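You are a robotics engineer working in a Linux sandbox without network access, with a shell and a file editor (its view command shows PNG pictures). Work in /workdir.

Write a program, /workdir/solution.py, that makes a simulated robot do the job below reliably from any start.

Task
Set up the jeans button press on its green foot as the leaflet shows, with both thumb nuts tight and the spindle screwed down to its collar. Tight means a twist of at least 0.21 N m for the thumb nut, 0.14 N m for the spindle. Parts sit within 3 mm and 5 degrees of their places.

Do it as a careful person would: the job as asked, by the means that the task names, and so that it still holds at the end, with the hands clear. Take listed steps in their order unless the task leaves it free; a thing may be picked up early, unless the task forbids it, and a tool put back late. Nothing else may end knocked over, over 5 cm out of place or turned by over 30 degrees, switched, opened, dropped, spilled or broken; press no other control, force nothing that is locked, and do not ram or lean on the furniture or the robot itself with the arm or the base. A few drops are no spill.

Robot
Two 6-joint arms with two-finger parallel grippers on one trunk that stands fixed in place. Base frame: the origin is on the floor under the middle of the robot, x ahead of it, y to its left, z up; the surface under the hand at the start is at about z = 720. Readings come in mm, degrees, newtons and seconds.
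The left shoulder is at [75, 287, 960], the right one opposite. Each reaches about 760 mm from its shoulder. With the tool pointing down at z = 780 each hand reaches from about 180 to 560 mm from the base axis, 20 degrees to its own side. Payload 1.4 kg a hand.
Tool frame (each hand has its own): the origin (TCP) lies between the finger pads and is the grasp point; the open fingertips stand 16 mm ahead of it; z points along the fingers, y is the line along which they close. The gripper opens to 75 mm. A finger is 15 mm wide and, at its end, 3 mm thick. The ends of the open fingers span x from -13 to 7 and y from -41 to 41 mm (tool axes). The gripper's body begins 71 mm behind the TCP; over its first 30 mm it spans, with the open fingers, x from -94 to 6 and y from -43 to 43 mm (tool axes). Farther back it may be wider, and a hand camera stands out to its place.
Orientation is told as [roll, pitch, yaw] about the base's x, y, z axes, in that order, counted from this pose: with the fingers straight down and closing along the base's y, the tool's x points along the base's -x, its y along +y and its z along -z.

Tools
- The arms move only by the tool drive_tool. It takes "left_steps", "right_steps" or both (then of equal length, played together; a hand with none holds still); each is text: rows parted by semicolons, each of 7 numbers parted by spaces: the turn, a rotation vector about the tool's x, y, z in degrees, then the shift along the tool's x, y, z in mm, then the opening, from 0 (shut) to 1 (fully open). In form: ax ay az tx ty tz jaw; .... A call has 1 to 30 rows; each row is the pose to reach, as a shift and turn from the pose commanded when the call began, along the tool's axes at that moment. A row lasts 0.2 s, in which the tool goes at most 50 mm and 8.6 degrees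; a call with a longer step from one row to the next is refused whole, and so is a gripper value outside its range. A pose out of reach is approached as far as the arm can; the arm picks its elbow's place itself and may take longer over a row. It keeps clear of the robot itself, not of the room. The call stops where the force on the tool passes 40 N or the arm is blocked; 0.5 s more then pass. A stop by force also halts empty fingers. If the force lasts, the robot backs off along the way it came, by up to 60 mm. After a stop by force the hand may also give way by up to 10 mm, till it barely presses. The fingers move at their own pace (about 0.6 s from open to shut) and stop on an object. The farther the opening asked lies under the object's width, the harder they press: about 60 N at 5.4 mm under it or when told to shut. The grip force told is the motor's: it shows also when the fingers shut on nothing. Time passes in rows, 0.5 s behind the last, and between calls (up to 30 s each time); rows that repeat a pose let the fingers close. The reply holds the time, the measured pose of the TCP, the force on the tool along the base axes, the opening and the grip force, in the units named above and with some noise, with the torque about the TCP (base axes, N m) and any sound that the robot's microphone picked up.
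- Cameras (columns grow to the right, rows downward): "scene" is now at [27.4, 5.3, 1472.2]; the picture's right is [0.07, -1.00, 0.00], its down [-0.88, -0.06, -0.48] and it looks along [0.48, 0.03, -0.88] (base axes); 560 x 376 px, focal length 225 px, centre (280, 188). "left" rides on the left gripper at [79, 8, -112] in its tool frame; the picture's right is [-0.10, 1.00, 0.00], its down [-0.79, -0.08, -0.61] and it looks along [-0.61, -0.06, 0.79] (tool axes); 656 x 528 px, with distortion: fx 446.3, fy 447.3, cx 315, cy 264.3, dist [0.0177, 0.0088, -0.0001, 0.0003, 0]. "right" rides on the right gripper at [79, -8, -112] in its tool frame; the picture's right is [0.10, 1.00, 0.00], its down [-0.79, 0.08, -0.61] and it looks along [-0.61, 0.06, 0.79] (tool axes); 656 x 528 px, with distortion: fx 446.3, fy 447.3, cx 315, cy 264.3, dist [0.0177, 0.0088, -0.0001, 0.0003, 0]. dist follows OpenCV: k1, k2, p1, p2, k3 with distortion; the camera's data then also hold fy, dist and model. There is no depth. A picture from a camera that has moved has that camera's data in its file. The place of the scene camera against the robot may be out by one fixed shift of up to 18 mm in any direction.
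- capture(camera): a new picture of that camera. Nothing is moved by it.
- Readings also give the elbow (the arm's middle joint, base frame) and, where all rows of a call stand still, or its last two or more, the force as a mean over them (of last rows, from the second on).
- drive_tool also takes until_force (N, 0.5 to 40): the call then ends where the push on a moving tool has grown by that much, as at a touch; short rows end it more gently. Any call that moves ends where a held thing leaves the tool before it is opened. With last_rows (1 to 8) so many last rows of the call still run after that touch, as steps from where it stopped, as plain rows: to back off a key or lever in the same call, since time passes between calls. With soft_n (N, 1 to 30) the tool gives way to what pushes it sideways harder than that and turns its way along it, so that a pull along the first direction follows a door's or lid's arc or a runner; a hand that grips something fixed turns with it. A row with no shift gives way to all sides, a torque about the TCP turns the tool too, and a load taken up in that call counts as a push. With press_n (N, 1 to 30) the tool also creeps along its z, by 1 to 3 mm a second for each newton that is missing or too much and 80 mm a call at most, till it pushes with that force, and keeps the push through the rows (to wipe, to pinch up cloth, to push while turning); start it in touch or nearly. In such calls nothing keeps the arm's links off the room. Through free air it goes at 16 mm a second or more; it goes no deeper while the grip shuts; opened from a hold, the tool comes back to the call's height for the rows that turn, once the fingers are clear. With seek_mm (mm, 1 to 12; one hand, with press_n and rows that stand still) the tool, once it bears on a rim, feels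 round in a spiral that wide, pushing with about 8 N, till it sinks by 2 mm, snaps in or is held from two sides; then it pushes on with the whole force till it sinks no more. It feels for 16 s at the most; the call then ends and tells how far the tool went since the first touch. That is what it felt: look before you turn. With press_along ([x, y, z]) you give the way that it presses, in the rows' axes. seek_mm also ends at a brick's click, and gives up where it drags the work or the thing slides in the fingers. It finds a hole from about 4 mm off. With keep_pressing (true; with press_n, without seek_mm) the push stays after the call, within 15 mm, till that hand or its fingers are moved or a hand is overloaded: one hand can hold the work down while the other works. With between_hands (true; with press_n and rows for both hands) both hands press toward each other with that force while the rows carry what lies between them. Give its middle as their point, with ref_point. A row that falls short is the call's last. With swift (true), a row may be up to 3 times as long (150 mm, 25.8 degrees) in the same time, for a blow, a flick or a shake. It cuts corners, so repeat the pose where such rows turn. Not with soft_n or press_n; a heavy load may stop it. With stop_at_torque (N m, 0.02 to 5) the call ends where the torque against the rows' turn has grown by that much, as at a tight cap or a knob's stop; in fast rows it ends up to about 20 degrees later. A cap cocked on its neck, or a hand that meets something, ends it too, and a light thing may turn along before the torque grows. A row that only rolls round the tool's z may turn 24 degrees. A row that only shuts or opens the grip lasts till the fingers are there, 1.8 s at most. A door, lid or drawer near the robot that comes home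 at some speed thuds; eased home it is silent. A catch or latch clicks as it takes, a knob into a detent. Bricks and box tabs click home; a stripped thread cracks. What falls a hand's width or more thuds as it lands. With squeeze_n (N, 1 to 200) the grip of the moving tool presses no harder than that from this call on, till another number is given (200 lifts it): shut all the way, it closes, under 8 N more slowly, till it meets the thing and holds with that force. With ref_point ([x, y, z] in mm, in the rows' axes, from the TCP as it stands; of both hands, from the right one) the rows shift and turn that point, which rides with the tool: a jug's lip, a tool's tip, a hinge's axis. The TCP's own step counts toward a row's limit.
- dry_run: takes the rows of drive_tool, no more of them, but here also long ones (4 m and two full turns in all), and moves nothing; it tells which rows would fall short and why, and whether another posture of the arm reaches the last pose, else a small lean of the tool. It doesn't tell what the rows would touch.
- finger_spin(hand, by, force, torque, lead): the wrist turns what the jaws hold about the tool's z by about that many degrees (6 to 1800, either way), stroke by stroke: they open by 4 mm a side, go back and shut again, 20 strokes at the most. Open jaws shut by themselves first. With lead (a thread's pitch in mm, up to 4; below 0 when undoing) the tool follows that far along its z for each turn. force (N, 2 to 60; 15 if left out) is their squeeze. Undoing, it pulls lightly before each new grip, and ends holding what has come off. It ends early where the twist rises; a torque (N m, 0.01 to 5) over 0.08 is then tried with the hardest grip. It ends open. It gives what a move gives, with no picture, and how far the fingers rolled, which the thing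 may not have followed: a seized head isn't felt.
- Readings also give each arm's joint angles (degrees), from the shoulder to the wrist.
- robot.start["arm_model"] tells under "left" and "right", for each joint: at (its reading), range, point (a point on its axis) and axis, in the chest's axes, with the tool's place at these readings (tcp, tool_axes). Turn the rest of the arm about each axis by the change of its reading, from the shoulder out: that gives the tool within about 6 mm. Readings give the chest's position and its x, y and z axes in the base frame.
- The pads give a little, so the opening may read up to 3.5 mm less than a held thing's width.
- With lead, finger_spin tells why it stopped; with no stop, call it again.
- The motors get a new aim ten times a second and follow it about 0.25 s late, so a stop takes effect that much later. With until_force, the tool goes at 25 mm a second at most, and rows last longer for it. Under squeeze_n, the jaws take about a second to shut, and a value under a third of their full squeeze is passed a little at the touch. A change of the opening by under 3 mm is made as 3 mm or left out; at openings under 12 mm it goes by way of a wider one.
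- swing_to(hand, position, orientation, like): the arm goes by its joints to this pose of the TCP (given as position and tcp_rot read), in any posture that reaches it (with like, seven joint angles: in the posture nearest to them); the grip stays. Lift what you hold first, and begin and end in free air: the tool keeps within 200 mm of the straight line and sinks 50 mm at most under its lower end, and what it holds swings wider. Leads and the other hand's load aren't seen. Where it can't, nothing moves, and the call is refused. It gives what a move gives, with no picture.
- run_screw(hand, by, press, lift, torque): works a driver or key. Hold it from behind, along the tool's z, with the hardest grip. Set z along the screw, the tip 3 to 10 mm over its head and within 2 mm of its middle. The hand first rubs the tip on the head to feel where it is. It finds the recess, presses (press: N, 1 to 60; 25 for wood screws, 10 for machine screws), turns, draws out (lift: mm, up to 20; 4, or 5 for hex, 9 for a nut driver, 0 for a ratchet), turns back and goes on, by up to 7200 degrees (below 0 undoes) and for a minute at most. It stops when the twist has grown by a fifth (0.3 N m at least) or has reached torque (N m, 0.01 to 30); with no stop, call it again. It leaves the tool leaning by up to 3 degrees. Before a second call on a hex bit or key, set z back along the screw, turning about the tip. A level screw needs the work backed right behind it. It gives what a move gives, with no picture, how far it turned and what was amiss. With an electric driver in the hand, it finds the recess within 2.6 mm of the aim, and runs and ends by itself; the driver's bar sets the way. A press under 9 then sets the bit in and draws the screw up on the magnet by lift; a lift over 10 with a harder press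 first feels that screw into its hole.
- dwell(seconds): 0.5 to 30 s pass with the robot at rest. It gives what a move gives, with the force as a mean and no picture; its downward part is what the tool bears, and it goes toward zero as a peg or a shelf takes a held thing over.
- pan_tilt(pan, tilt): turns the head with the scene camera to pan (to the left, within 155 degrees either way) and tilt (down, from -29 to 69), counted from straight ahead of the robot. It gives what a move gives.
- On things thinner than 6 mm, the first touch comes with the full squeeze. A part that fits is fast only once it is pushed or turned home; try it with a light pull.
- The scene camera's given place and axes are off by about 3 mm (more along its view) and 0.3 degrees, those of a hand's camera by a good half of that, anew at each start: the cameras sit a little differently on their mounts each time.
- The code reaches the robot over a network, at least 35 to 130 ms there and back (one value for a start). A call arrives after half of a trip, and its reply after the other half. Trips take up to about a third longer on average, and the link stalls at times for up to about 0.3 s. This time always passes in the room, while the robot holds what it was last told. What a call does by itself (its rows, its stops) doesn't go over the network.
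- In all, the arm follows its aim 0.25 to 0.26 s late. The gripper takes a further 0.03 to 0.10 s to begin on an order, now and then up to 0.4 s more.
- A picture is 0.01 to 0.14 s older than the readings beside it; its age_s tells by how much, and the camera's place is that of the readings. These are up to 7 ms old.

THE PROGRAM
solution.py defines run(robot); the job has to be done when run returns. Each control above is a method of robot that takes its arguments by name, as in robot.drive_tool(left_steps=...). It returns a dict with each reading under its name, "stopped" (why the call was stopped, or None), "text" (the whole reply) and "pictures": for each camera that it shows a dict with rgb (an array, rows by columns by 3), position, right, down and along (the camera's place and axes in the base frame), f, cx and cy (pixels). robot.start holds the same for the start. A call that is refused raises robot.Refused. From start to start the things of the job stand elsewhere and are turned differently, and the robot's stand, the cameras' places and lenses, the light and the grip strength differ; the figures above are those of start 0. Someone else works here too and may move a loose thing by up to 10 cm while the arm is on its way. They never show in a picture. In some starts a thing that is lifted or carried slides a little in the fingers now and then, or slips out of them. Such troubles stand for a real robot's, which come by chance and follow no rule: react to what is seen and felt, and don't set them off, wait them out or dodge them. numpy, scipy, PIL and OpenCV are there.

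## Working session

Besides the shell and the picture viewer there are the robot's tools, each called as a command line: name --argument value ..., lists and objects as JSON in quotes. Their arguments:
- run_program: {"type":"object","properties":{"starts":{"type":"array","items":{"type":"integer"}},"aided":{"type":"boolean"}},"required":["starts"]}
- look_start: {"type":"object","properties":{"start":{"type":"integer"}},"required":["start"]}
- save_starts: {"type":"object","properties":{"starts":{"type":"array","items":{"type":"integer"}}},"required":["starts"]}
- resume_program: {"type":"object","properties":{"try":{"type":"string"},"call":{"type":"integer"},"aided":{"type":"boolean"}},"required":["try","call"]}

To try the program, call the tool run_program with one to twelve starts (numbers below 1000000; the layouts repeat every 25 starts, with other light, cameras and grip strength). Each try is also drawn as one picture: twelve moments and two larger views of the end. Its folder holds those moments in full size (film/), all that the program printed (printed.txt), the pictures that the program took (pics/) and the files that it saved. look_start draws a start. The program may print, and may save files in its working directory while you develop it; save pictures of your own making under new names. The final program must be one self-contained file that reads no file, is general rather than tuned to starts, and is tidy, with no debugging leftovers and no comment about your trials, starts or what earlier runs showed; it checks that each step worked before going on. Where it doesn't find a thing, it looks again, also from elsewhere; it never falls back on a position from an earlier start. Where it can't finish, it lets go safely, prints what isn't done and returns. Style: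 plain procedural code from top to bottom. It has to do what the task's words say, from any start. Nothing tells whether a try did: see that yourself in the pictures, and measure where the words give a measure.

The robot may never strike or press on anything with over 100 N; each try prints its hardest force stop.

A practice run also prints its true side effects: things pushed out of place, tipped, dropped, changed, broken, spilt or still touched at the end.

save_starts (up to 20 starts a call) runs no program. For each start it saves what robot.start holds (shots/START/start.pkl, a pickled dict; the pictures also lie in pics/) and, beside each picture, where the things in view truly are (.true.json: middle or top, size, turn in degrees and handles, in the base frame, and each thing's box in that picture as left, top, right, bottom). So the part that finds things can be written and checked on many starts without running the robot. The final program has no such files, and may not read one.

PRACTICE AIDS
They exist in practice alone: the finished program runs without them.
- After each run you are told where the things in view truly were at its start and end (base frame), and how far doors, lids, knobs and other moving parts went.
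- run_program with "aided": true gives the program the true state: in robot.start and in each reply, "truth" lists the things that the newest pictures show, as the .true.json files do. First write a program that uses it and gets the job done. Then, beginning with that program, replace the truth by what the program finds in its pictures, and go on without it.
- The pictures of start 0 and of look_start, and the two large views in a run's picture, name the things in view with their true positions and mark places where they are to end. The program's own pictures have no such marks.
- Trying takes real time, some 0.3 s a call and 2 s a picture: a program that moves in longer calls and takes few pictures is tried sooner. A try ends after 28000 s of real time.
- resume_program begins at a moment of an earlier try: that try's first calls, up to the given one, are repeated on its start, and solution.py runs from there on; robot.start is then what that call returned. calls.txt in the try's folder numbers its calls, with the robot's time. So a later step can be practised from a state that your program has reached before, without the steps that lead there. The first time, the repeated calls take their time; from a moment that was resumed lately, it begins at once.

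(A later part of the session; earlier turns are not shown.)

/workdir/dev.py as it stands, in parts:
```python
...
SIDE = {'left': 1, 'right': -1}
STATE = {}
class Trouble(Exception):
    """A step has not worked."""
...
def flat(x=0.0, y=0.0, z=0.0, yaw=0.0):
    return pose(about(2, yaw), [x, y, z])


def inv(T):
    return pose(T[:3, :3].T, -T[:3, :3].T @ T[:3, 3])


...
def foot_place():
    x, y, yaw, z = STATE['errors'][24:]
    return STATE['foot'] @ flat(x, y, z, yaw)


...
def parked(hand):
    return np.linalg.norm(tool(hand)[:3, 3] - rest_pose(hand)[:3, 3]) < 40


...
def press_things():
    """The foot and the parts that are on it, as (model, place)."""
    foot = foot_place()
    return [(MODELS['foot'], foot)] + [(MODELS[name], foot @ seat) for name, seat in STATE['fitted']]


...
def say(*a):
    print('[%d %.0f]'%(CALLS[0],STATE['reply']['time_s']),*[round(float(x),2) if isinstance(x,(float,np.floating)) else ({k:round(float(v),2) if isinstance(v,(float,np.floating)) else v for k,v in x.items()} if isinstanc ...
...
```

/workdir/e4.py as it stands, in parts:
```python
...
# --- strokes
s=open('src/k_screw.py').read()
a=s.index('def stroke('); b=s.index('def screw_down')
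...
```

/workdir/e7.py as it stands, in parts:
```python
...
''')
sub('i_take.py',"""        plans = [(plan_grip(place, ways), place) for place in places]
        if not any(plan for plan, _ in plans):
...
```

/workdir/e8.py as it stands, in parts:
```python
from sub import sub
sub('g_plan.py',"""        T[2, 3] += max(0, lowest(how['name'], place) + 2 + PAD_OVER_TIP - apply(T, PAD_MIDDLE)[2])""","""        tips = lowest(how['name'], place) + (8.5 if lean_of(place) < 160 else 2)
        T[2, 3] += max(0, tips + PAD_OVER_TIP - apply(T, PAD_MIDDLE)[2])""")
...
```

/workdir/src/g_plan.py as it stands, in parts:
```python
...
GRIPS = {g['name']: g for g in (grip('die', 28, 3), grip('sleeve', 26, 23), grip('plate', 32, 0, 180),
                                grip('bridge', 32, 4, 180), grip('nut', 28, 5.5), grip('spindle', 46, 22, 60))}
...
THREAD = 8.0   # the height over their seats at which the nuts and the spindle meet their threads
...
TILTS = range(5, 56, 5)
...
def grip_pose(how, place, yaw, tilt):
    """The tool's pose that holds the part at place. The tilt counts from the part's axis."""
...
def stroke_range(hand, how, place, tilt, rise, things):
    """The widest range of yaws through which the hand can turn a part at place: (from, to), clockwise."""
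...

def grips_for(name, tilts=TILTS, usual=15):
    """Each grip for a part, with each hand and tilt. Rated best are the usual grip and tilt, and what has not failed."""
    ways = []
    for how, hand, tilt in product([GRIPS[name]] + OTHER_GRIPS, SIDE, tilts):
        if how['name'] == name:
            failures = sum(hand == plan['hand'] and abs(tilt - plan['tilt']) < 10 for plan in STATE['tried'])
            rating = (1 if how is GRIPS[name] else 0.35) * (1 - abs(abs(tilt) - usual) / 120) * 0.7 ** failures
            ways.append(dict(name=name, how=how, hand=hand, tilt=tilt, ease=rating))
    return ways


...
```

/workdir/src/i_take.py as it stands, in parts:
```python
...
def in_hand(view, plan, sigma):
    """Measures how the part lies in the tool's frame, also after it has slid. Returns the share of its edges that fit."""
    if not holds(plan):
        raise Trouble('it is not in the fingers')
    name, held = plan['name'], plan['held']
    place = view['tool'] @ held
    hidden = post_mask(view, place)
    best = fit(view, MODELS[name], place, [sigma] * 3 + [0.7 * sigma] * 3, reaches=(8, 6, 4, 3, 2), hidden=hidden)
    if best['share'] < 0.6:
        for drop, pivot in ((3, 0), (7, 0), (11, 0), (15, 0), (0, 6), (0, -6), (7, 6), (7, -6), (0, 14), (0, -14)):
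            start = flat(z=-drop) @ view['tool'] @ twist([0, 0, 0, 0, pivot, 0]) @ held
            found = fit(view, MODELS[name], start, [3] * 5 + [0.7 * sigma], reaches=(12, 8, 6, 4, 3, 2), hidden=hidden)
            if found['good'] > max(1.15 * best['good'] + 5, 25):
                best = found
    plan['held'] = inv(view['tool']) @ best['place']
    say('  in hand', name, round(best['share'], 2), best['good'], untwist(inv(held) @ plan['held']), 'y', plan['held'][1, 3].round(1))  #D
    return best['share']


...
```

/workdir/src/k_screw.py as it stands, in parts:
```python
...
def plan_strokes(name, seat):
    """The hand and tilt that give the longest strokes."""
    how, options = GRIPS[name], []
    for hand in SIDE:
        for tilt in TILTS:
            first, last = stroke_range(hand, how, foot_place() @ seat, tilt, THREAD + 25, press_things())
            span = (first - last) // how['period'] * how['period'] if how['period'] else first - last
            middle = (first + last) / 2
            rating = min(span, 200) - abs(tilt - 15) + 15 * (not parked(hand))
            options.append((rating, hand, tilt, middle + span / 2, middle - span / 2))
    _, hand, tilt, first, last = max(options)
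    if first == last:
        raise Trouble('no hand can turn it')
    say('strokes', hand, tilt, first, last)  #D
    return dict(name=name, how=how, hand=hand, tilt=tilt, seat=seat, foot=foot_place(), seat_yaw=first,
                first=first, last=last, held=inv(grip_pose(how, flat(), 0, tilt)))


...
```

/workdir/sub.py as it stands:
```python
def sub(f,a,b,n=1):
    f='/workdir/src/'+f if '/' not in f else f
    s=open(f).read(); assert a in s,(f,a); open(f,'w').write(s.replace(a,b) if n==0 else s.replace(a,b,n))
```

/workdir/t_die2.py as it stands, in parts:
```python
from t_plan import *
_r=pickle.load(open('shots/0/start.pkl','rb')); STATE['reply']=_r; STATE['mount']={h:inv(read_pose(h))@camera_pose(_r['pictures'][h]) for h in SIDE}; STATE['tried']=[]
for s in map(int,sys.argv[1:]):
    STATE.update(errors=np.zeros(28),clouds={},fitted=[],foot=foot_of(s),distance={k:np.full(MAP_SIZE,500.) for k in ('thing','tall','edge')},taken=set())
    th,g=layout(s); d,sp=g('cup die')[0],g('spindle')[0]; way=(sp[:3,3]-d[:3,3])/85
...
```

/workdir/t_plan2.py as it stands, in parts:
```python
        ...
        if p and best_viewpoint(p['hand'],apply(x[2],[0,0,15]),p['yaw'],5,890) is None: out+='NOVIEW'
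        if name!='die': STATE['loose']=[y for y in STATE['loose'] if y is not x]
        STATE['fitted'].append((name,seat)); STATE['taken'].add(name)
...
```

```bash
cd /workdir; cat > e9.py <<'E'
from sub import sub
sub('g_plan.py',"rating = (1 if how is GRIPS[name] else 0.35) * (1 - abs(abs(tilt) - usual) / 120) * 0.7 ** failures","rating = (1 if how is GRIPS[name] else 0.35) * 0.7 ** failures / (1 + ((abs(tilt) - usual) / 40) ** 2)")
sub('i_take.py','''    if best['share'] < 0.6:
        for drop''','''    if best['share'] < 0.6:
        least = best['share'] + 0.1
        for drop''')
sub('i_take.py',"if found['good'] > max(1.15 * best['good'] + 5, 25):","if found['share'] > least and found['good'] > 25 and found['good'] * found['share'] > best['good'] * best['share']:")
sub('k_screw.py','''    how, options = GRIPS[name], []
    for hand in SIDE:
        for tilt in TILTS:
            first, last = stroke_range(hand, how, foot_place() @ seat, tilt, THREAD + 25, press_things())
            span = (first - last) // how['period'] * how['period'] if how['period'] else first - last
            middle = (first + last) / 2
            rating = min(span, 200) - abs(tilt - 15) + 15 * (not parked(hand))
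            options.append((rating, hand, tilt, middle + span / 2, middle - span / 2))
    _, hand, tilt, first, last = max(options)
    if first == last:
        raise Trouble('no hand can turn it')
    say('strokes', hand, tilt, first, last)  #D
    return dict(name=name, how=how, hand=hand, tilt=tilt, seat=seat, foot=foot_place(), seat_yaw=first,
                first=first, last=last, held=inv(grip_pose(how, flat(), 0, tilt)))
''','''    how, plans = GRIPS[name], []
    for way in grips_for(name):
        first, last = stroke_range(way['hand'], how, foot_place() @ seat, way['tilt'], THREAD + 25, press_things())
        span = (first - last) // how['period'] * how['period'] if how['period'] else first - last
        first = (first + last + span) / 2
        rating = np.sqrt(way['ease']) * min(span, 200) * (1 if parked(way['hand']) else 1.1)
        plans.append(dict(way, ease=rating, seat=seat, foot=foot_place(), seat_yaw=first, first=first, last=first - span,
                          held=inv(grip_pose(how, flat(), 0, way['tilt']))))
    plan = max(plans, key=lambda plan: plan['ease'])
    if not plan['ease']:
        raise Trouble('no hand can turn it')
    say('strokes', plan['hand'], plan['tilt'], plan['first'], plan['last'])  #D
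    return plan
''')
E
python3 e9.py; grep -n "tried" src/*.py
```

```text
src/g_plan.py:157:            failures = sum(hand == plan['hand'] and abs(tilt - plan['tilt']) < 10 for plan in STATE['tried'])
src/i_take.py:84:    swing = (0, 25, -25)[len(STATE['tried']) % 3]
src/i_take.py:132:            STATE['tried'].append(plan)
src/l_run.py:61:    STATE.update(astray=None, lost=False, last=[], tried=[])
```

```bash
cd /workdir; cat > e9.py <<'E'
from sub import sub
sub('g_plan.py',"def grips_for(name, tilts=TILTS, usual=15):","def grips_for(name, tilts=TILTS, usual=15, job='take'):")
sub('g_plan.py',"for plan in STATE['tried'])","for plan in STATE['tried'][job])")
sub('i_take.py',"len(STATE['tried']) % 3","len(STATE['tried']['take']) % 3")
sub('i_take.py',"STATE['tried'].append(plan)","STATE['tried']['take'].append(plan)")
sub('l_run.py',"tried=[])","tried=dict(take=[], turn=[]))")
sub('k_screw.py',"""    for way in grips_for(name):
        first""","""    for way in grips_for(name, job='turn'):
        first""")
sub('k_screw.py',"""    say('strokes', plan['hand']""","""    STATE['tried']['turn'].append(plan)
    say('strokes', plan['hand']""")
E
python3 e9.py; sed -i "s/STATE\['tried'\]=\[\]/STATE['tried']=dict(take=[],turn=[])/" t_plan2.py t_die2.py t_any2.py t_drop.py; sed -i "s/        if name!='die': STATE\['loose'\]/        if 'pitch' in PARTS[name]:\n            STATE['reply']=_r; import io,contextlib\n            with contextlib.redirect_stdout(io.StringIO()): q=plan_strokes(name,seat)\n            STATE['tried']['turn']=[]; out+='{%s%d,%d}'%(q['hand'][0],q['tilt'],q['first']-q['last'])\n&/" t_plan2.py; sed -i "s/taken=set())/taken=set(),load={h:0 for h in SIDE})/" t_plan2.py; python3 build.py; (python3 t_plan2.py 0 1 2 3 4 5 6 7 8 9 10 11 12 > v/p1.txt &  python3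 t_plan2.py 13 14 15 16 17 18 19 20 21 22 23 24 > v/p2.txt; wait); cat v/p1.txt v/p2.txt
```

```text
2055 lines
 0 die:r20/0.44(-90) sle:l25/0.88 sle:l25/0.87 pla:l15/0.78 bri:l15/0.87 nut:r10/0.96{r10,180} nut:l35/0.77{l15,200} spi:r25/0.92{l15,180}
 1 die:l50/0.40(-90) sle:l25/0.87 sle:l30/0.84 pla:l20/0.58 bri:l25/0.76 nut:l15/0.94{l15,160} nut:l15/0.95{l15,200} spi:r35/0.78{l15,120}
 2 die:r20/0.44(-90) sle:l25/0.87 sle:r25/0.87 pla:l15/0.81 bri:l15/0.40 nut:r10/0.96{r10,180} nut:l15/0.98{l15,200} spi:r25/0.91{l15,180}
 3 die:r50/0.39(-90) sle:l30/0.87 sle:l40/0.71 pla:l35/0.56 bri:l35/0.66 nut:l35/0.63{r45,140} nut:l40/0.64{l20,140} spi:r35/0.73{l25,120}
 4 die:l20/0.46(-90) sle:l30/0.87 sle:l30/0.87 pla:l5/0.52 bri:l25/0.75 nut:l25/0.90{l10,200} nut:l45/0.58{l15,200} spi:l35/0.70{l15,180}
 5 die:r10/0.42(-90) sle:l30/0.87 sle:l30/0.86 pla:l30/0.20[35,0,-24>] bri:r35/0.00[28,0,0>[318. 116.]] nut:r15/0.98{r15,200} nut:r25/0.77{r40,140} spi:r25/0.88{r15,120}
 6 die:r50/0.39(-90) sle:l30/0.87 sle:l25/0.87 pla:l20/0.11[35,0,24>] bri:l30/0.47 nut:r30/0.72{r45,140} nut:l50/0.31{l20,140} spi:r35/0.73{l25,120}
 7 die:r20/0.44(-90) sle:l25/0.88 sle:l25/0.87 pla:l15/0.81 bri:l15/0.75 nut:r10/0.96{r10,180} nut:l15/0.93{l15,200} spi:r25/0.90{l15,180}
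 8 die:r20/0.44(-90) sle:l30/0.87 sle:l20/0.86 pla:l15/0.82 bri:l20/0.77 nut:r10/0.96{r10,180} nut:r30/0.72{l15,200} spi:r25/0.90{l15,180}
 9 die:l50/0.39(-90) sle:r30/0.87 sle:l25/0.87 pla:l35/0.63 bri:l35/0.61 nut:r30/0.72{r45,140} nut:l50/0.45{l20,140} spi:r35/0.75{l25,120}
10 die:l50/0.39(-90) sle:r30/0.87 sle:l25/0.87 pla:l15/0.28[35,0,24>] bri:l35/0.63 nut:r30/0.71{r45,140} nut:r50/0.20{l20,140} spi:r35/0.74{l25,120}
11 die:l50/0.39(-90) sle:l25/0.87 sle:l25/0.87 pla:l30/0.59 bri:l35/0.61 nut:l30/0.81{l30,140} nut:l15/0.94{l20,160} spi:r45/0.63{l20,120}
12 die:l50/0.39(-90) sle:l25/0.87 sle:l30/0.87 pla:l15/0.79 bri:r30/0.81 nut:l15/0.95{l15,200} nut:l40/0.69{l15,200} spi:r30/0.83{l15,180}
13 die:l50/0.40(-90) sle:l35/0.79 pla:l30/0.42 bri:l35/0.66 nut:r30/0.69{r45,140} nut:l45/0.51{l20,140} spi:r35/0.74{l25,120}
14 die:r5/0.49(-90) sle:l40/0.71 sle:r45/0.64 pla:l30/0.17[35,0,-24>] bri:r35/0.68 nut:r15/0.98{r15,200} nut:r20/0.91{r20,140} spi:r20/0.93{r15,120}
15 die:l50/0.39(-90) sle:r25/0.88 sle:r25/0.87 pla:l15/0.80 bri:l15/0.33 nut:r10/0.96{r10,180} nut:l10/0.95{l15,200} spi:r25/0.86{l15,180}
16 die:r20/0.44(-90) sle:r25/0.87 sle:l35/0.79 pla:l25/0.76 bri:l25/0.74 nut:l20/0.91{l25,140} nut:l35/0.72{l10,200} spi:r30/0.85{l15,120}
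17 die:r20/0.44(-90) sle:r25/0.88 sle:l15/0.76 pla:l25/0.50 bri:l15/0.85 nut:r10/0.97{r10,180} nut:l30/0.80{l15,200} spi:r25/0.91{l15,180}
18 die:l50/0.40(-90) sle:l30/0.87 sle:l25/0.87 pla:l15/0.27[35,0,24>] bri:l30/0.55 nut:l30/0.81{l30,140} nut:l15/0.94{l20,160} spi:r45/0.63{l20,120}
19 die:l10/0.47(-90) sle:l25/0.87 sle:l15/0.82 pla:l15/0.27[35,0,24>] bri:l25/0.80 nut:l25/0.78{l15,160} nut:l35/0.41{l15,200} spi:l30/0.82{l15,120}
20 die:r50/0.39(-90) sle:l30/0.87 sle:l25/0.87 pla:l20/0.28[35,0,24>] bri:l35/0.67 nut:r30/0.72{r45,140} nut:l20/0.87{l20,140} spi:r45/0.61{l25,120}
21 die:l50/0.39(-90) sle:l25/0.87 sle:l25/0.87 pla:l15/0.80 bri:l15/0.89 nut:l15/0.98{l15,200} nut:l40/0.69{l15,200} spi:r30/0.82{l15,180}
22 die:r20/0.44(-90) sle:r25/0.87 sle:l25/0.87 pla:l15/0.80 bri:r35/0.70 nut:r10/0.97{r10,180} nut:r30/0.72{l15,200} spi:r25/0.88{l15,180}
23 die:r5/0.43(-90) sle:l30/0.87 sle:l30/0.87 pla:r45/0.17[32,57,0>] bri:l25/0.01[32,0,0>[347.  92.]] nut:r15/0.98{r15,200} nut:r25/0.77{r40,140} spi:r25/0.92{r15,120}
24 die:r5/0.49(-90) sle:r35/0.78 sle:NONE pla:r50/0.06[32,48,0>] bri:r25/0.87 nut:r15/0.98{r15,200} nut:r20/0.91{r20,140} spi:r20/0.89{r15,120}
```

run_program --starts '[0,1,3,5,6,10,13,14,19,23]' --aided true

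```text
start 0: the program ran to its end; ended at 1275 s after 763 calls; force stops 0; side effects: none; picture: runs/044_start0/film.png
truly, at the start (base frame, mm): cup die middle [437.0, -98.0, 756.0], turned -97.0 degrees; punch plate middle [431.0, 342.0, 743.0], turned -79.0 degrees; bridge middle [257.0, 10.0, 733.0], turned 108.0 degrees; spring sleeve middle [541.0, 149.0, 738.0], turned 28.0 degrees; spring sleeve middle [396.0, 216.0, 738.0], turned -64.0 degrees; thumb nut middle [375.0, -266.0, 728.0], turned -21.0 degrees; thumb nut middle [299.0, -253.0, 728.0], turned 111.0 degrees; spindle middle [426.0, -183.0, 765.0], turned -97.0 degrees; die block middle [431.0, -143.0, 738.0], turned -97.0 degrees; scrap tray middle [417.0, -425.0, 737.0], turned -90.0 degrees; plate rest middle [431.0, 342.0, 731.0], turned -79.0 degrees
truly, at the end (base frame, mm): cup die middle [417.0, 50.0, 742.0], turned -130.0 degrees; punch plate middle [416.0, 50.0, 779.0], turned 90.0 degrees; bridge middle [416.0, 49.0, 825.0], turned 90.0 degrees; spring sleeve middle [417.0, 102.0, 760.0], turned -75.0 degrees; thumb nut middle [417.0, -2.0, 838.0], turned 67.0 degrees; thumb nut middle [417.0, 102.0, 838.0], turned -150.0 degrees; spindle middle [416.0, 49.0, 835.0], turned -80.0 degrees; plate rest middle [430.0, 341.0, 731.0], turned -79.0 degrees; scrap tray middle [417.0, -425.0, 737.0], turned -90.0 degrees; clamp nut middle [407.0, -650.0, 869.0], turned -90.0 degrees; grader lid middle [407.0, -650.0, 844.0], turned -90.0 degrees; die block middle [430.0, -144.0, 738.0], turned -97.0 degrees; red sieve middle [407.0, -650.0, 822.0], turned -90.0 degrees; cracked sieve middle [407.0, -650.0, 801.0], turned -90.0 degrees
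The sleeve: it is not where it was seen.
The press is set up.

start 1: the program ran to its end; ended at 1214 s after 730 calls; force stops 0; side effects: none; picture: runs/044_start1/film.png
truly, at the start (base frame, mm): cup die middle [566.0, -102.0, 756.0], turned -106.0 degrees; punch plate middle [549.0, 328.0, 743.0], turned -84.0 degrees; bridge middle [343.0, 193.0, 733.0], turned 101.0 degrees; spring sleeve middle [652.0, 336.0, 738.0], turned 149.0 degrees; spring sleeve middle [374.0, 60.0, 738.0], turned -5.0 degrees; thumb nut middle [379.0, -48.0, 728.0], turned -180.0 degrees; thumb nut middle [561.0, 152.0, 728.0], turned 73.0 degrees; spindle middle [542.0, -184.0, 765.0], turned -106.0 degrees; plate rest middle [549.0, 328.0, 731.0], turned -84.0 degrees; die block middle [554.0, -146.0, 738.0], turned -106.0 degrees
truly, at the end (base frame, mm): cup die middle [467.0, 100.0, 742.0], turned -71.0 degrees; punch plate middle [467.0, 100.0, 779.0], turned -90.0 degrees; bridge middle [468.0, 100.0, 825.0], turned 90.0 degrees; spring sleeve middle [467.0, 152.0, 760.0], turned 124.0 degrees; thumb nut middle [467.0, 48.0, 838.0], turned -126.0 degrees; thumb nut middle [467.0, 152.0, 838.0], turned -161.0 degrees; spindle middle [468.0, 100.0, 835.0], turned -78.0 degrees; clamp nut middle [457.0, -600.0, 869.0], turned -90.0 degrees; grader lid middle [457.0, -600.0, 844.0], turned -90.0 degrees; scrap tray middle [467.0, -375.0, 737.0], turned -90.0 degrees; red sieve middle [457.0, -600.0, 822.0], turned -90.0 degrees; cracked sieve middle [457.0, -600.0, 801.0], turned -90.0 degrees; plate rest middle [548.0, 328.0, 731.0], turned -84.0 degrees; blue sieve middle [457.0, -600.0, 780.0], turned -90.0 degrees
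The press is set up.

start 3: the program ran to its end; ended at 1313 s after 792 calls; force stops 0; side effects: none; picture: runs/044_start3/film.png
truly, at the start (base frame, mm): cup die middle [541.0, -169.0, 756.0], turned -78.0 degrees; punch plate middle [575.0, 249.0, 743.0], turned -82.0 degrees; bridge middle [446.0, 279.0, 733.0], turned -40.0 degrees; spring sleeve middle [432.0, 173.0, 738.0], turned -99.0 degrees; thumb nut middle [626.0, 65.0, 728.0], turned 127.0 degrees; thumb nut middle [450.0, 87.0, 728.0], turned -9.0 degrees; spindle middle [559.0, -253.0, 765.0], turned -78.0 degrees; plate rest middle [575.0, 249.0, 731.0], turned -82.0 degrees; die block middle [550.0, -213.0, 738.0], turned -78.0 degrees
truly, at the end (base frame, mm): cup die middle [517.0, 50.0, 742.0], turned -89.0 degrees; punch plate middle [518.0, 50.0, 779.0], turned -90.0 degrees; bridge middle [517.0, 50.0, 825.0], turned -91.0 degrees; spring sleeve middle [517.0, -2.0, 760.0], turned -109.0 degrees; thumb nut middle [517.0, 102.0, 838.0], turned -172.0 degrees; thumb nut middle [517.0, -2.0, 838.0], turned 68.0 degrees; spindle middle [517.0, 50.0, 835.0], turned -17.0 degrees; scrap tray middle [517.0, -425.0, 737.0], turned -90.0 degrees; die block middle [550.0, -213.0, 738.0], turned -78.0 degrees; grader lid middle [507.0, -650.0, 844.0], turned -90.0 degrees
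The die: it is not to be seen in its place.
The bridge: the left hand was stopped: stopped in row 3 (left hand): the held thing left the tool.
The nut: the fingers did not get round it.
The press is set up.

start 5: the program ran to its end; ended at 1268 s after 771 calls; force stops 0; side effects: none; picture: runs/044_start5/film.png
truly, at the start (base frame, mm): cup die middle [541.0, -212.0, 756.0], turned -140.0 degrees; punch plate middle [659.0, 85.0, 743.0], turned -136.0 degrees; bridge middle [624.0, -86.0, 733.0], turned 100.0 degrees; spring sleeve middle [281.0, -52.0, 738.0], turned -177.0 degrees; spring sleeve middle [521.0, 145.0, 738.0], turned 57.0 degrees; thumb nut middle [440.0, 38.0, 728.0], turned 11.0 degrees; thumb nut middle [346.0, 5.0, 728.0], turned 6.0 degrees; spindle middle [476.0, -266.0, 765.0], turned -140.0 degrees; die block middle [507.0, -241.0, 738.0], turned -140.0 degrees; scrap tray middle [136.0, -383.0, 737.0], turned -135.0 degrees; leaflet middle [705.0, -314.0, 853.0], turned -136.0 degrees
truly, at the end (base frame, mm): cup die middle [472.0, -47.0, 742.0], turned 155.0 degrees; punch plate middle [472.0, -48.0, 779.0], turned -135.0 degrees; bridge middle [472.0, -48.0, 825.0], turned -135.0 degrees; spring sleeve middle [435.0, -84.0, 760.0], turned -160.0 degrees; spring sleeve middle [509.0, -11.0, 760.0], turned 40.0 degrees; thumb nut middle [435.0, -84.0, 838.0], turned 33.0 degrees; thumb nut middle [508.0, -11.0, 838.0], turned 23.0 degrees; spindle middle [472.0, -48.0, 835.0], turned -85.0 degrees; scrap tray middle [136.0, -383.0, 737.0], turned -135.0 degrees; die block middle [505.0, -239.0, 738.0], turned -140.0 degrees; clamp nut middle [-30.0, -535.0, 869.0], turned -135.0 degrees
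The press is set up.

start 6: the program ran to its end; ended at 1283 s after 753 calls; force stops 0; side effects: none; picture: runs/044_start6/film.png
truly, at the start (base frame, mm): cup die middle [519.0, -196.0, 756.0], turned -78.0 degrees; punch plate middle [690.0, 260.0, 743.0], turned -89.0 degrees; bridge middle [463.0, 402.0, 733.0], turned -80.0 degrees; spring sleeve middle [423.0, 282.0, 738.0], turned -63.0 degrees; spring sleeve middle [410.0, 22.0, 738.0], turned 10.0 degrees; thumb nut middle [412.0, 149.0, 728.0], turned -139.0 degrees; thumb nut middle [649.0, 21.0, 728.0], turned -150.0 degrees; spindle middle [536.0, -279.0, 765.0], turned -78.0 degrees; die block middle [528.0, -240.0, 738.0], turned -78.0 degrees
truly, at the end (base frame, mm): cup die middle [517.0, 50.0, 742.0], turned -30.0 degrees; punch plate middle [518.0, 50.0, 779.0], turned -90.0 degrees; bridge middle [517.0, 49.0, 825.0], turned 91.0 degrees; spring sleeve middle [517.0, -2.0, 760.0], turned -93.0 degrees; spring sleeve middle [517.0, 102.0, 760.0], turned 31.0 degrees; thumb nut middle [517.0, -2.0, 838.0], turned -126.0 degrees; thumb nut middle [517.0, 102.0, 838.0], turned -58.0 degrees; spindle middle [517.0, 49.0, 835.0], turned -20.0 degrees; scrap tray middle [517.0, -425.0, 737.0], turned -90.0 degrees; clamp nut middle [507.0, -650.0, 869.0], turned -90.0 degrees; die block middle [526.0, -240.0, 738.0], turned -79.0 degrees; grader lid middle [507.0, -650.0, 844.0], turned -90.0 degrees
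The die: it is not to be seen in its place.
The press is set up.

start 10: the program ran to its end; ended at 1313 s after 779 calls; force stops 0; side effects: none; picture: runs/044_start10/film.png
truly, at the start (base frame, mm): cup die middle [477.0, -129.0, 756.0], turned -62.0 degrees; punch plate middle [663.0, 233.0, 743.0], turned -73.0 degrees; bridge middle [406.0, 205.0, 733.0], turned 104.0 degrees; spring sleeve middle [440.0, 6.0, 738.0], turned -71.0 degrees; spring sleeve middle [522.0, 267.0, 738.0], turned -87.0 degrees; thumb nut middle [613.0, -82.0, 728.0], turned -149.0 degrees; spindle middle [517.0, -204.0, 765.0], turned -62.0 degrees; die block middle [498.0, -169.0, 738.0], turned -62.0 degrees; plate rest middle [663.0, 233.0, 731.0], turned -73.0 degrees
truly, at the end (base frame, mm): cup die middle [517.0, 50.0, 742.0], turned -22.0 degrees; punch plate middle [518.0, 50.0, 779.0], turned -90.0 degrees; bridge middle [517.0, 49.0, 825.0], turned 91.0 degrees; spring sleeve middle [517.0, -3.0, 760.0], turned -79.0 degrees; thumb nut middle [517.0, -2.0, 838.0], turned -97.0 degrees; thumb nut middle [517.0, 102.0, 838.0], turned 80.0 degrees; spindle middle [517.0, 49.0, 835.0], turned -14.0 degrees; clamp nut middle [507.0, -650.0, 869.0], turned -90.0 degrees; scrap tray middle [517.0, -425.0, 737.0], turned -90.0 degrees; die block middle [497.0, -166.0, 738.0], turned -63.0 degrees
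The press is set up.

start 13: the program ran to its end; ended at 1294 s after 776 calls; force stops 0; side effects: none; picture: runs/044_start13/film.png
truly, at the start (base frame, mm): cup die middle [519.0, -164.0, 756.0], turned -66.0 degrees; punch plate middle [537.0, 272.0, 743.0], turned -93.0 degrees; bridge middle [395.0, 134.0, 733.0], turned 124.0 degrees; spring sleeve middle [653.0, 222.0, 738.0], turned 39.0 degrees; thumb nut middle [664.0, 69.0, 728.0], turned 137.0 degrees; thumb nut middle [347.0, -175.0, 728.0], turned 110.0 degrees; spindle middle [554.0, -241.0, 765.0], turned -66.0 degrees; plate rest middle [537.0, 272.0, 731.0], turned -93.0 degrees; die block middle [537.0, -205.0, 738.0], turned -66.0 degrees
truly, at the end (base frame, mm): cup die middle [517.0, 50.0, 742.0], turned -19.0 degrees; punch plate middle [517.0, 50.0, 779.0], turned -90.0 degrees; bridge middle [516.0, 50.0, 825.0], turned 90.0 degrees; spring sleeve middle [517.0, -2.0, 760.0], turned 99.0 degrees; thumb nut middle [517.0, 102.0, 838.0], turned 93.0 degrees; thumb nut middle [517.0, -2.0, 838.0], turned 116.0 degrees; spindle middle [516.0, 50.0, 835.0], turned -20.0 degrees; scrap tray middle [517.0, -425.0, 737.0], turned -90.0 degrees; die block middle [536.0, -204.0, 738.0], turned -66.0 degrees; plate rest middle [536.0, 272.0, 731.0], turned -93.0 degrees
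The press is set up.

start 14: the program ran to its end; ended at 418 s after 274 calls; force stops 0; side effects: none; picture: runs/044_start14/film.png
truly, at the start (base frame, mm): cup die middle [441.0, -306.0, 756.0], turned -110.0 degrees; punch plate middle [617.0, 0.0, 743.0], turned -148.0 degrees; bridge middle [535.0, 81.0, 733.0], turned 62.0 degrees; spring sleeve middle [674.0, -120.0, 738.0], turned 168.0 degrees; spring sleeve middle [570.0, 223.0, 738.0], turned -18.0 degrees; thumb nut middle [349.0, -8.0, 728.0], turned 148.0 degrees; thumb nut middle [400.0, -80.0, 728.0], turned 176.0 degrees; spindle middle [411.0, -386.0, 765.0], turned -110.0 degrees; die block middle [425.0, -349.0, 738.0], turned -110.0 degrees; plate rest middle [617.0, 0.0, 731.0], turned -148.0 degrees
truly, at the end (base frame, mm): cup die middle [472.0, -118.0, 742.0], turned -153.0 degrees; punch plate middle [617.0, 0.0, 743.0], turned -148.0 degrees; bridge middle [535.0, 81.0, 733.0], turned 62.0 degrees; spring sleeve middle [767.0, -124.0, 738.0], turned 159.0 degrees; spring sleeve middle [434.0, -155.0, 760.0], turned -178.0 degrees; thumb nut middle [349.0, -8.0, 728.0], turned 148.0 degrees; thumb nut middle [400.0, -80.0, 728.0], turned 176.0 degrees; spindle middle [411.0, -386.0, 765.0], turned -110.0 degrees; die block middle [425.0, -349.0, 738.0], turned -110.0 degrees; scrap tray middle [136.0, -454.0, 737.0], turned -135.0 degrees
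The sleeve: it is not where it was seen.
The sleeve: no hand can take it to its place.
The sleeve: no hand can take it to its place.
The sleeve: no hand can take it to its place.
The sleeve: no hand can take it to its place.
The sleeve: no hand can take it to its place.
The sleeve: no hand can take it to its place.
The sleeve: no hand can take it to its place.
The sleeve: no hand can take it to its place.
The sleeve: no hand can take it to its place.
The sleeve: no hand can take it to its place.
The sleeve: no hand can take it to its place.
The sleeve: no hand can take it to its place.
Stopped, as the sleeve does not get to its place. Not done: sleeve, plate, bridge, nut, nut, spindle.

start 19: the program ran to its end; ended at 1232 s after 716 calls; force stops 0; side effects: none; picture: runs/044_start19/film.png
truly, at the start (base frame, mm): cup die middle [399.0, -35.0, 756.0], turned -79.0 degrees; punch plate middle [631.0, 272.0, 743.0], turned -89.0 degrees; bridge middle [428.0, 392.0, 733.0], turned -134.0 degrees; spring sleeve middle [369.0, 210.0, 738.0], turned -168.0 degrees; spring sleeve middle [319.0, 349.0, 738.0], turned -88.0 degrees; thumb nut middle [564.0, 67.0, 728.0], turned -119.0 degrees; thumb nut middle [530.0, -120.0, 728.0], turned 167.0 degrees; spindle middle [415.0, -119.0, 765.0], turned -79.0 degrees; die block middle [408.0, -80.0, 738.0], turned -79.0 degrees; plate rest middle [631.0, 272.0, 731.0], turned -89.0 degrees
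truly, at the end (base frame, mm): cup die middle [468.0, 100.0, 742.0], turned -31.0 degrees; punch plate middle [467.0, 100.0, 779.0], turned -90.0 degrees; bridge middle [467.0, 99.0, 825.0], turned 90.0 degrees; thumb nut middle [467.0, 152.0, 838.0], turned -19.0 degrees; thumb nut middle [467.0, 48.0, 838.0], turned -146.0 degrees; spindle middle [467.0, 99.0, 835.0], turned -30.0 degrees; clamp nut middle [457.0, -600.0, 869.0], turned -90.0 degrees; scrap tray middle [467.0, -375.0, 737.0], turned -90.0 degrees; grader lid middle [457.0, -600.0, 844.0], turned -90.0 degrees; red sieve middle [457.0, -600.0, 822.0], turned -90.0 degrees; cracked sieve middle [457.0, -600.0, 801.0], turned -90.0 degrees; blue sieve middle [457.0, -600.0, 780.0], turned -90.0 degrees; die block middle [406.0, -78.0, 738.0], turned -79.0 degrees
The press is set up.

start 23: the program ran to its end; ended at 1370 s after 798 calls; force stops 0; side effects: none; picture: runs/044_start23/film.png
truly, at the start (base frame, mm): cup die middle [439.0, -239.0, 756.0], turned -124.0 degrees; punch plate middle [692.0, 27.0, 743.0], turned -145.0 degrees; bridge middle [613.0, 163.0, 733.0], turned 175.0 degrees; spring sleeve middle [393.0, 112.0, 738.0], turned 95.0 degrees; spring sleeve middle [513.0, 90.0, 738.0], turned 2.0 degrees; thumb nut middle [596.0, -113.0, 728.0], turned 51.0 degrees; thumb nut middle [364.0, -43.0, 728.0], turned -96.0 degrees; spindle middle [391.0, -309.0, 765.0], turned -124.0 degrees; die block middle [414.0, -276.0, 738.0], turned -124.0 degrees; scrap tray middle [136.0, -383.0, 737.0], turned -135.0 degrees
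truly, at the end (base frame, mm): cup die middle [471.0, -48.0, 742.0], turned 174.0 degrees; punch plate middle [472.0, -47.0, 779.0], turned -135.0 degrees; bridge middle [471.0, -47.0, 825.0], turned 45.0 degrees; spring sleeve middle [435.0, -84.0, 760.0], turned 76.0 degrees; thumb nut middle [508.0, -11.0, 838.0], turned 96.0 degrees; thumb nut middle [435.0, -84.0, 838.0], turned -65.0 degrees; spindle middle [471.0, -47.0, 835.0], turned -83.0 degrees; die block middle [414.0, -277.0, 738.0], turned -124.0 degrees; scrap tray middle [136.0, -383.0, 737.0], turned -135.0 degrees
The press is set up.
```

```bash
cd /workdir; cp -r src src_044; grep -H "not where it was seen" runs/0[34]*/debug.txt | cut -c1-170 | awk '{k=$1; sub(/:.*/,"",k); if(c[k]++<1) print}'; for s in 0 3 6; do echo == $s; grep "twist\|strokes\|FITTED" runs/044_start$s/debug.txt | awk '/FITTED (bridge)/{p=1} p' | awk '{ if($3=="twist") printf "%s/%s(%s,r%s) ", $4,$6,$8,$12; else print "\n"$0}'; done
```

```text
runs/039_start5/debug.txt:[240 333] TROUBLE plate it is not where it was seen [([372.0, 138.0, 733.0], 122.0, 0), ([658.0, 86.0, 731.0], -136.0, 0)]
runs/039_start6/debug.txt:[231 330] TROUBLE plate it is not where it was seen [([380.0, 9.0, 736.0], -46.0, 90)]
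runs/039_start8/debug.txt:[88 128] TROUBLE sleeve it is not where it was seen [([275.0, 383.0, 738.0], -127.0, 0), ([571.0, 9.0, 738.0], 59.0, 0)]
runs/041_start12/debug.txt:[176 245] TROUBLE sleeve it is not where it was seen [([417.0, 47.0, 760.0], -76.0, 0), ([359.0, 129.0, 732.0], -166.0, 90)]
runs/041_start14/debug.txt:[336 462] TROUBLE nut it is not where it was seen [([416.0, -9.0, 728.0], 136.0, 0), ([400.0, -80.0, 728.0], 176.0, 0)]
runs/041_start16/debug.txt:[87 125] TROUBLE sleeve it is not where it was seen [([634.0, 111.0, 738.0], -32.0, 0), ([294.0, 40.0, 738.0], 144.0, 0)]
runs/041_start18/debug.txt:[165 229] TROUBLE sleeve it is not where it was seen [([428.0, 299.0, 738.0], -36.0, 0), ([517.0, 48.0, 760.0], -102.0, 0)]
runs/041_start21/debug.txt:[152 212] TROUBLE sleeve it is not where it was seen [([585.0, 71.0, 738.0], -145.0, 0), ([417.0, 48.0, 760.0], 126.0, 0)]
runs/043_start13/debug.txt:[103 153] TROUBLE sleeve it is not where it was seen [([653.0, 222.0, 738.0], 39.0, 0), ([601.0, 250.0, 738.0], 131.0, 0)]
runs/043_start4/debug.txt:[103 161] TROUBLE sleeve it is not where it was seen [([603.0, 116.0, 738.0], 54.0, 0), ([358.0, 322.0, 738.0], 67.0, 0)]
runs/043_start5/debug.txt:[54 82] TROUBLE die it is not where it was seen [([541.0, -212.0, 756.0], -140.0, 0), ([507.0, -241.0, 738.0], -140.0, 0)]
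runs/044_start0/debug.txt:[156 219] TROUBLE sleeve it is not where it was seen [([416.0, -2.0, 760.0], 7.0, 0), ([355.0, 169.0, 738.0], -66.0, 0)]
runs/044_start14/debug.txt:[94 134] TROUBLE sleeve it is not where it was seen [([767.0, -124.0, 738.0], 159.0, 0), ([570.0, 223.0, 738.0], -18.0, 0)]
== 0

[317 441] FITTED bridge 0

[353 494] strokes right 10 141.14 -58.86
-0.02/0.09(40.4,r7.82) -0.01/0.08(40.7,r7.13) 0.0/0.07(41.1,r6.43) 0.04/0.07(41.1,r5.76) 0.01/0.07(41.7,r5.06) 0.03/0.08(41.9,r4.37) 0.02/0.08(41.7,r3.98) 0.03/0.08(41.6,r3.28) 0.04/0.09(40.9,r2.59) 0.0/0.09(41.7,r1.77) 0.37/0.09(40.4,r1.08) 0.43/0.09(40.3,r1.08) 
[442 693] FITTED nut 0

[477 747] strokes left 15 70.7 -129.3
-0.07/0.09(41.5,r7.62) 0.05/0.06(41.1,r6.92) 0.0/0.09(40.6,r6.23) -0.04/0.09(41.6,r5.22) 0.0/0.09(39.5,r4.52) 0.02/0.09(40.5,r3.83) 0.03/0.09(41.5,r3.13) -0.01/0.09(40.7,r2.43) -0.02/0.09(41.5,r1.74) -0.06/0.09(41.1,r1.05) 0.42/0.09(41.8,r0.36) 0.28/0.09(41.8,r0.36) 0.63/0.09(59.9,r0.21) 0.68/0.09(60.5,r0.21) 
[578 953] FITTED nut 0

[631 1025] strokes left 15 54.61 -125.39
0.01/0.09(10.3,r10.33) 0.02/0.1(11.9,r9.58) -0.02/0.1(11.8,r8.83) 0.02/0.1(9.8,r7.05) -0.04/0.1(11.4,r6.3) -0.06/0.1(12.2,r5.55) -0.01/0.09(12.5,r4.75) 0.03/0.08(5.9,r4.0) 0.05/0.09(11.6,r3.25) -0.04/0.1(12.7,r2.25) -0.1/0.1(12.1,r1.5) 0.11/0.1(12.0,r0.75) 0.2/0.1(11.6,r0.75) 0.17/0.1(11.6,r0.75) 0.49/0.1(13.8,r-0.35) 0.47/0.1(13.2,r-0.35) 
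[761 1270] FITTED spindle 0
== 3

[310 422] FITTED bridge 1

[348 478] strokes right 40 102.62 -37.38
-0.06/0.09(40.2,r7.35) 0.0/0.06(41.1,r6.87) -0.04/0.06(41.7,r6.38) 0.06/0.04(41.4,r5.69) 0.03/0.06(40.4,r5.2) 0.04/0.07(43.9,r4.72) 0.0/0.09(41.7,r4.29) -0.03/0.09(42.3,r3.8) 0.0/0.09(43.2,r3.32) -0.01/0.09(43.5,r2.78) 0.0/0.09(41.6,r2.29) -0.01/0.09(43.5,r1.81) -0.02/0.09(40.6,r1.28) 0.05/0.09(41.8,r0.79) 0.52/0.09(42.8,r0.31) 0.47/0.09(43.9,r0.31) 
[447 683] FITTED nut 0

[504 773] strokes left 20 45.26 -94.74
0.0/0.09(41.6,r7.46) -0.07/0.09(42.2,r6.98) -0.06/0.09(41.6,r6.49) -0.03/0.06(43.4,r5.86) 0.03/0.04(42.4,r5.37) 0.06/0.05(43.8,r4.89) 0.03/0.07(42.8,r4.19) -0.01/0.08(43.9,r3.71) 0.0/0.07(43.4,r3.22) 0.04/0.07(41.9,r2.58) -0.02/0.07(41.8,r2.1) -0.05/0.07(43.1,r1.61) 0.0/0.07(41.3,r1.18) 0.04/0.07(43.9,r0.69) 0.58/0.07(42.1,r0.21) 0.62/0.07(41.9,r0.21) 
[603 976] FITTED nut 1

[654 1046] strokes left 30 30.0 -90.0
0.01/0.09(11.2,r10.34) 0.05/0.1(11.6,r9.84) -0.02/0.1(11.9,r9.34) -0.04/0.1(11.2,r9.08) 0.07/0.09(11.0,r8.58) 0.01/0.1(11.4,r8.08) -0.01/0.1(10.4,r7.37) 0.02/0.1(11.4,r6.87) -0.05/0.1(10.9,r6.37) 0.01/0.1(11.1,r5.69) -0.01/0.1(11.4,r5.19) -0.01/0.1(10.8,r4.69) -0.04/0.09(11.2,r3.99) 0.01/0.09(5.9,r3.49) -0.01/0.09(10.0,r2.99) 0.03/0.09(6.2,r2.28) 0.01/0.09(10.9,r1.78) 0.04/0.09(11.4,r1.28) 0.21/0.09(10.4,r0.62) 0.26/0.09(10.8,r0.62) 0.25/0.09(11.1,r0.62) 
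[790 1309] FITTED spindle 0
== 6

[291 407] FITTED bridge 0

[324 456] strokes left 40 36.79 -103.21
0.01/0.09(40.1,r7.55) 0.05/0.1(40.6,r7.06) 0.03/0.1(40.1,r6.58) -0.04/0.12(41.5,r6.04) -0.02/0.1(40.8,r5.55) -0.01/0.1(40.0,r5.07) 0.02/0.09(40.6,r4.57) -0.04/0.1(39.8,r4.08) -0.05/0.09(40.4,r3.6) 0.03/0.08(40.4,r3.02) -0.04/0.09(39.1,r2.54) -0.03/0.09(40.1,r2.05) -0.03/0.09(40.7,r1.25) -0.01/0.09(41.3,r0.76) 0.14/0.09(40.8,r0.28) 0.17/0.09(38.8,r0.28) 0.51/0.09(51.8,r-0.08) 0.61/0.09(52.3,r-0.08) 
[426 673] FITTED nut 0

[459 724] strokes left 15 57.08 -102.92
0.01/0.09(39.6,r6.45) -0.04/0.1(39.9,r5.9) 0.01/0.09(41.3,r5.34) -0.01/0.1(40.0,r4.74) -0.08/0.09(40.0,r4.18) -0.01/0.09(40.6,r3.63) -0.01/0.09(40.3,r3.32) -0.01/0.08(40.6,r2.77) -0.03/0.08(40.6,r2.21) -0.0/0.08(40.7,r2.03) -0.02/0.08(40.5,r1.47) -0.0/0.08(40.6,r0.92) 0.17/0.08(40.5,r0.48) 0.15/0.08(39.7,r0.48) 0.14/0.08(38.7,r0.48) 0.25/0.08(38.4,r0.48) 0.39/0.08(38.5,r0.48) 0.42/0.08(38.8,r0.48) 
[560 931] FITTED nut 0

[608 1004] strokes left 20 31.68 -88.32
0.04/0.09(10.3,r9.3) -0.03/0.11(10.0,r8.8) 0.0/0.09(11.1,r8.3) 0.03/0.09(10.0,r7.83) -0.01/0.09(11.3,r7.33) 0.01/0.09(10.3,r6.83) 0.02/0.09(10.9,r6.38) -0.07/0.1(9.6,r5.88) -0.01/0.09(9.3,r5.38) -0.01/0.09(10.8,r4.61) 0.05/0.09(10.6,r4.11) 0.02/0.09(10.6,r3.61) 0.01/0.09(9.8,r3.35) -0.06/0.1(9.3,r2.85) 0.04/0.1(10.0,r2.35) -0.04/0.1(10.9,r1.71) 0.01/0.1(11.0,r1.21) 0.01/0.1(10.6,r0.71) 0.15/0.1(10.7,r0.04) 0.24/0.1(10.2,r0.04) 0.19/0.1(10.8,r0.04) 0.34/0.1(11.5,r0.04) 
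[751 1279] FITTED spindle 0
```

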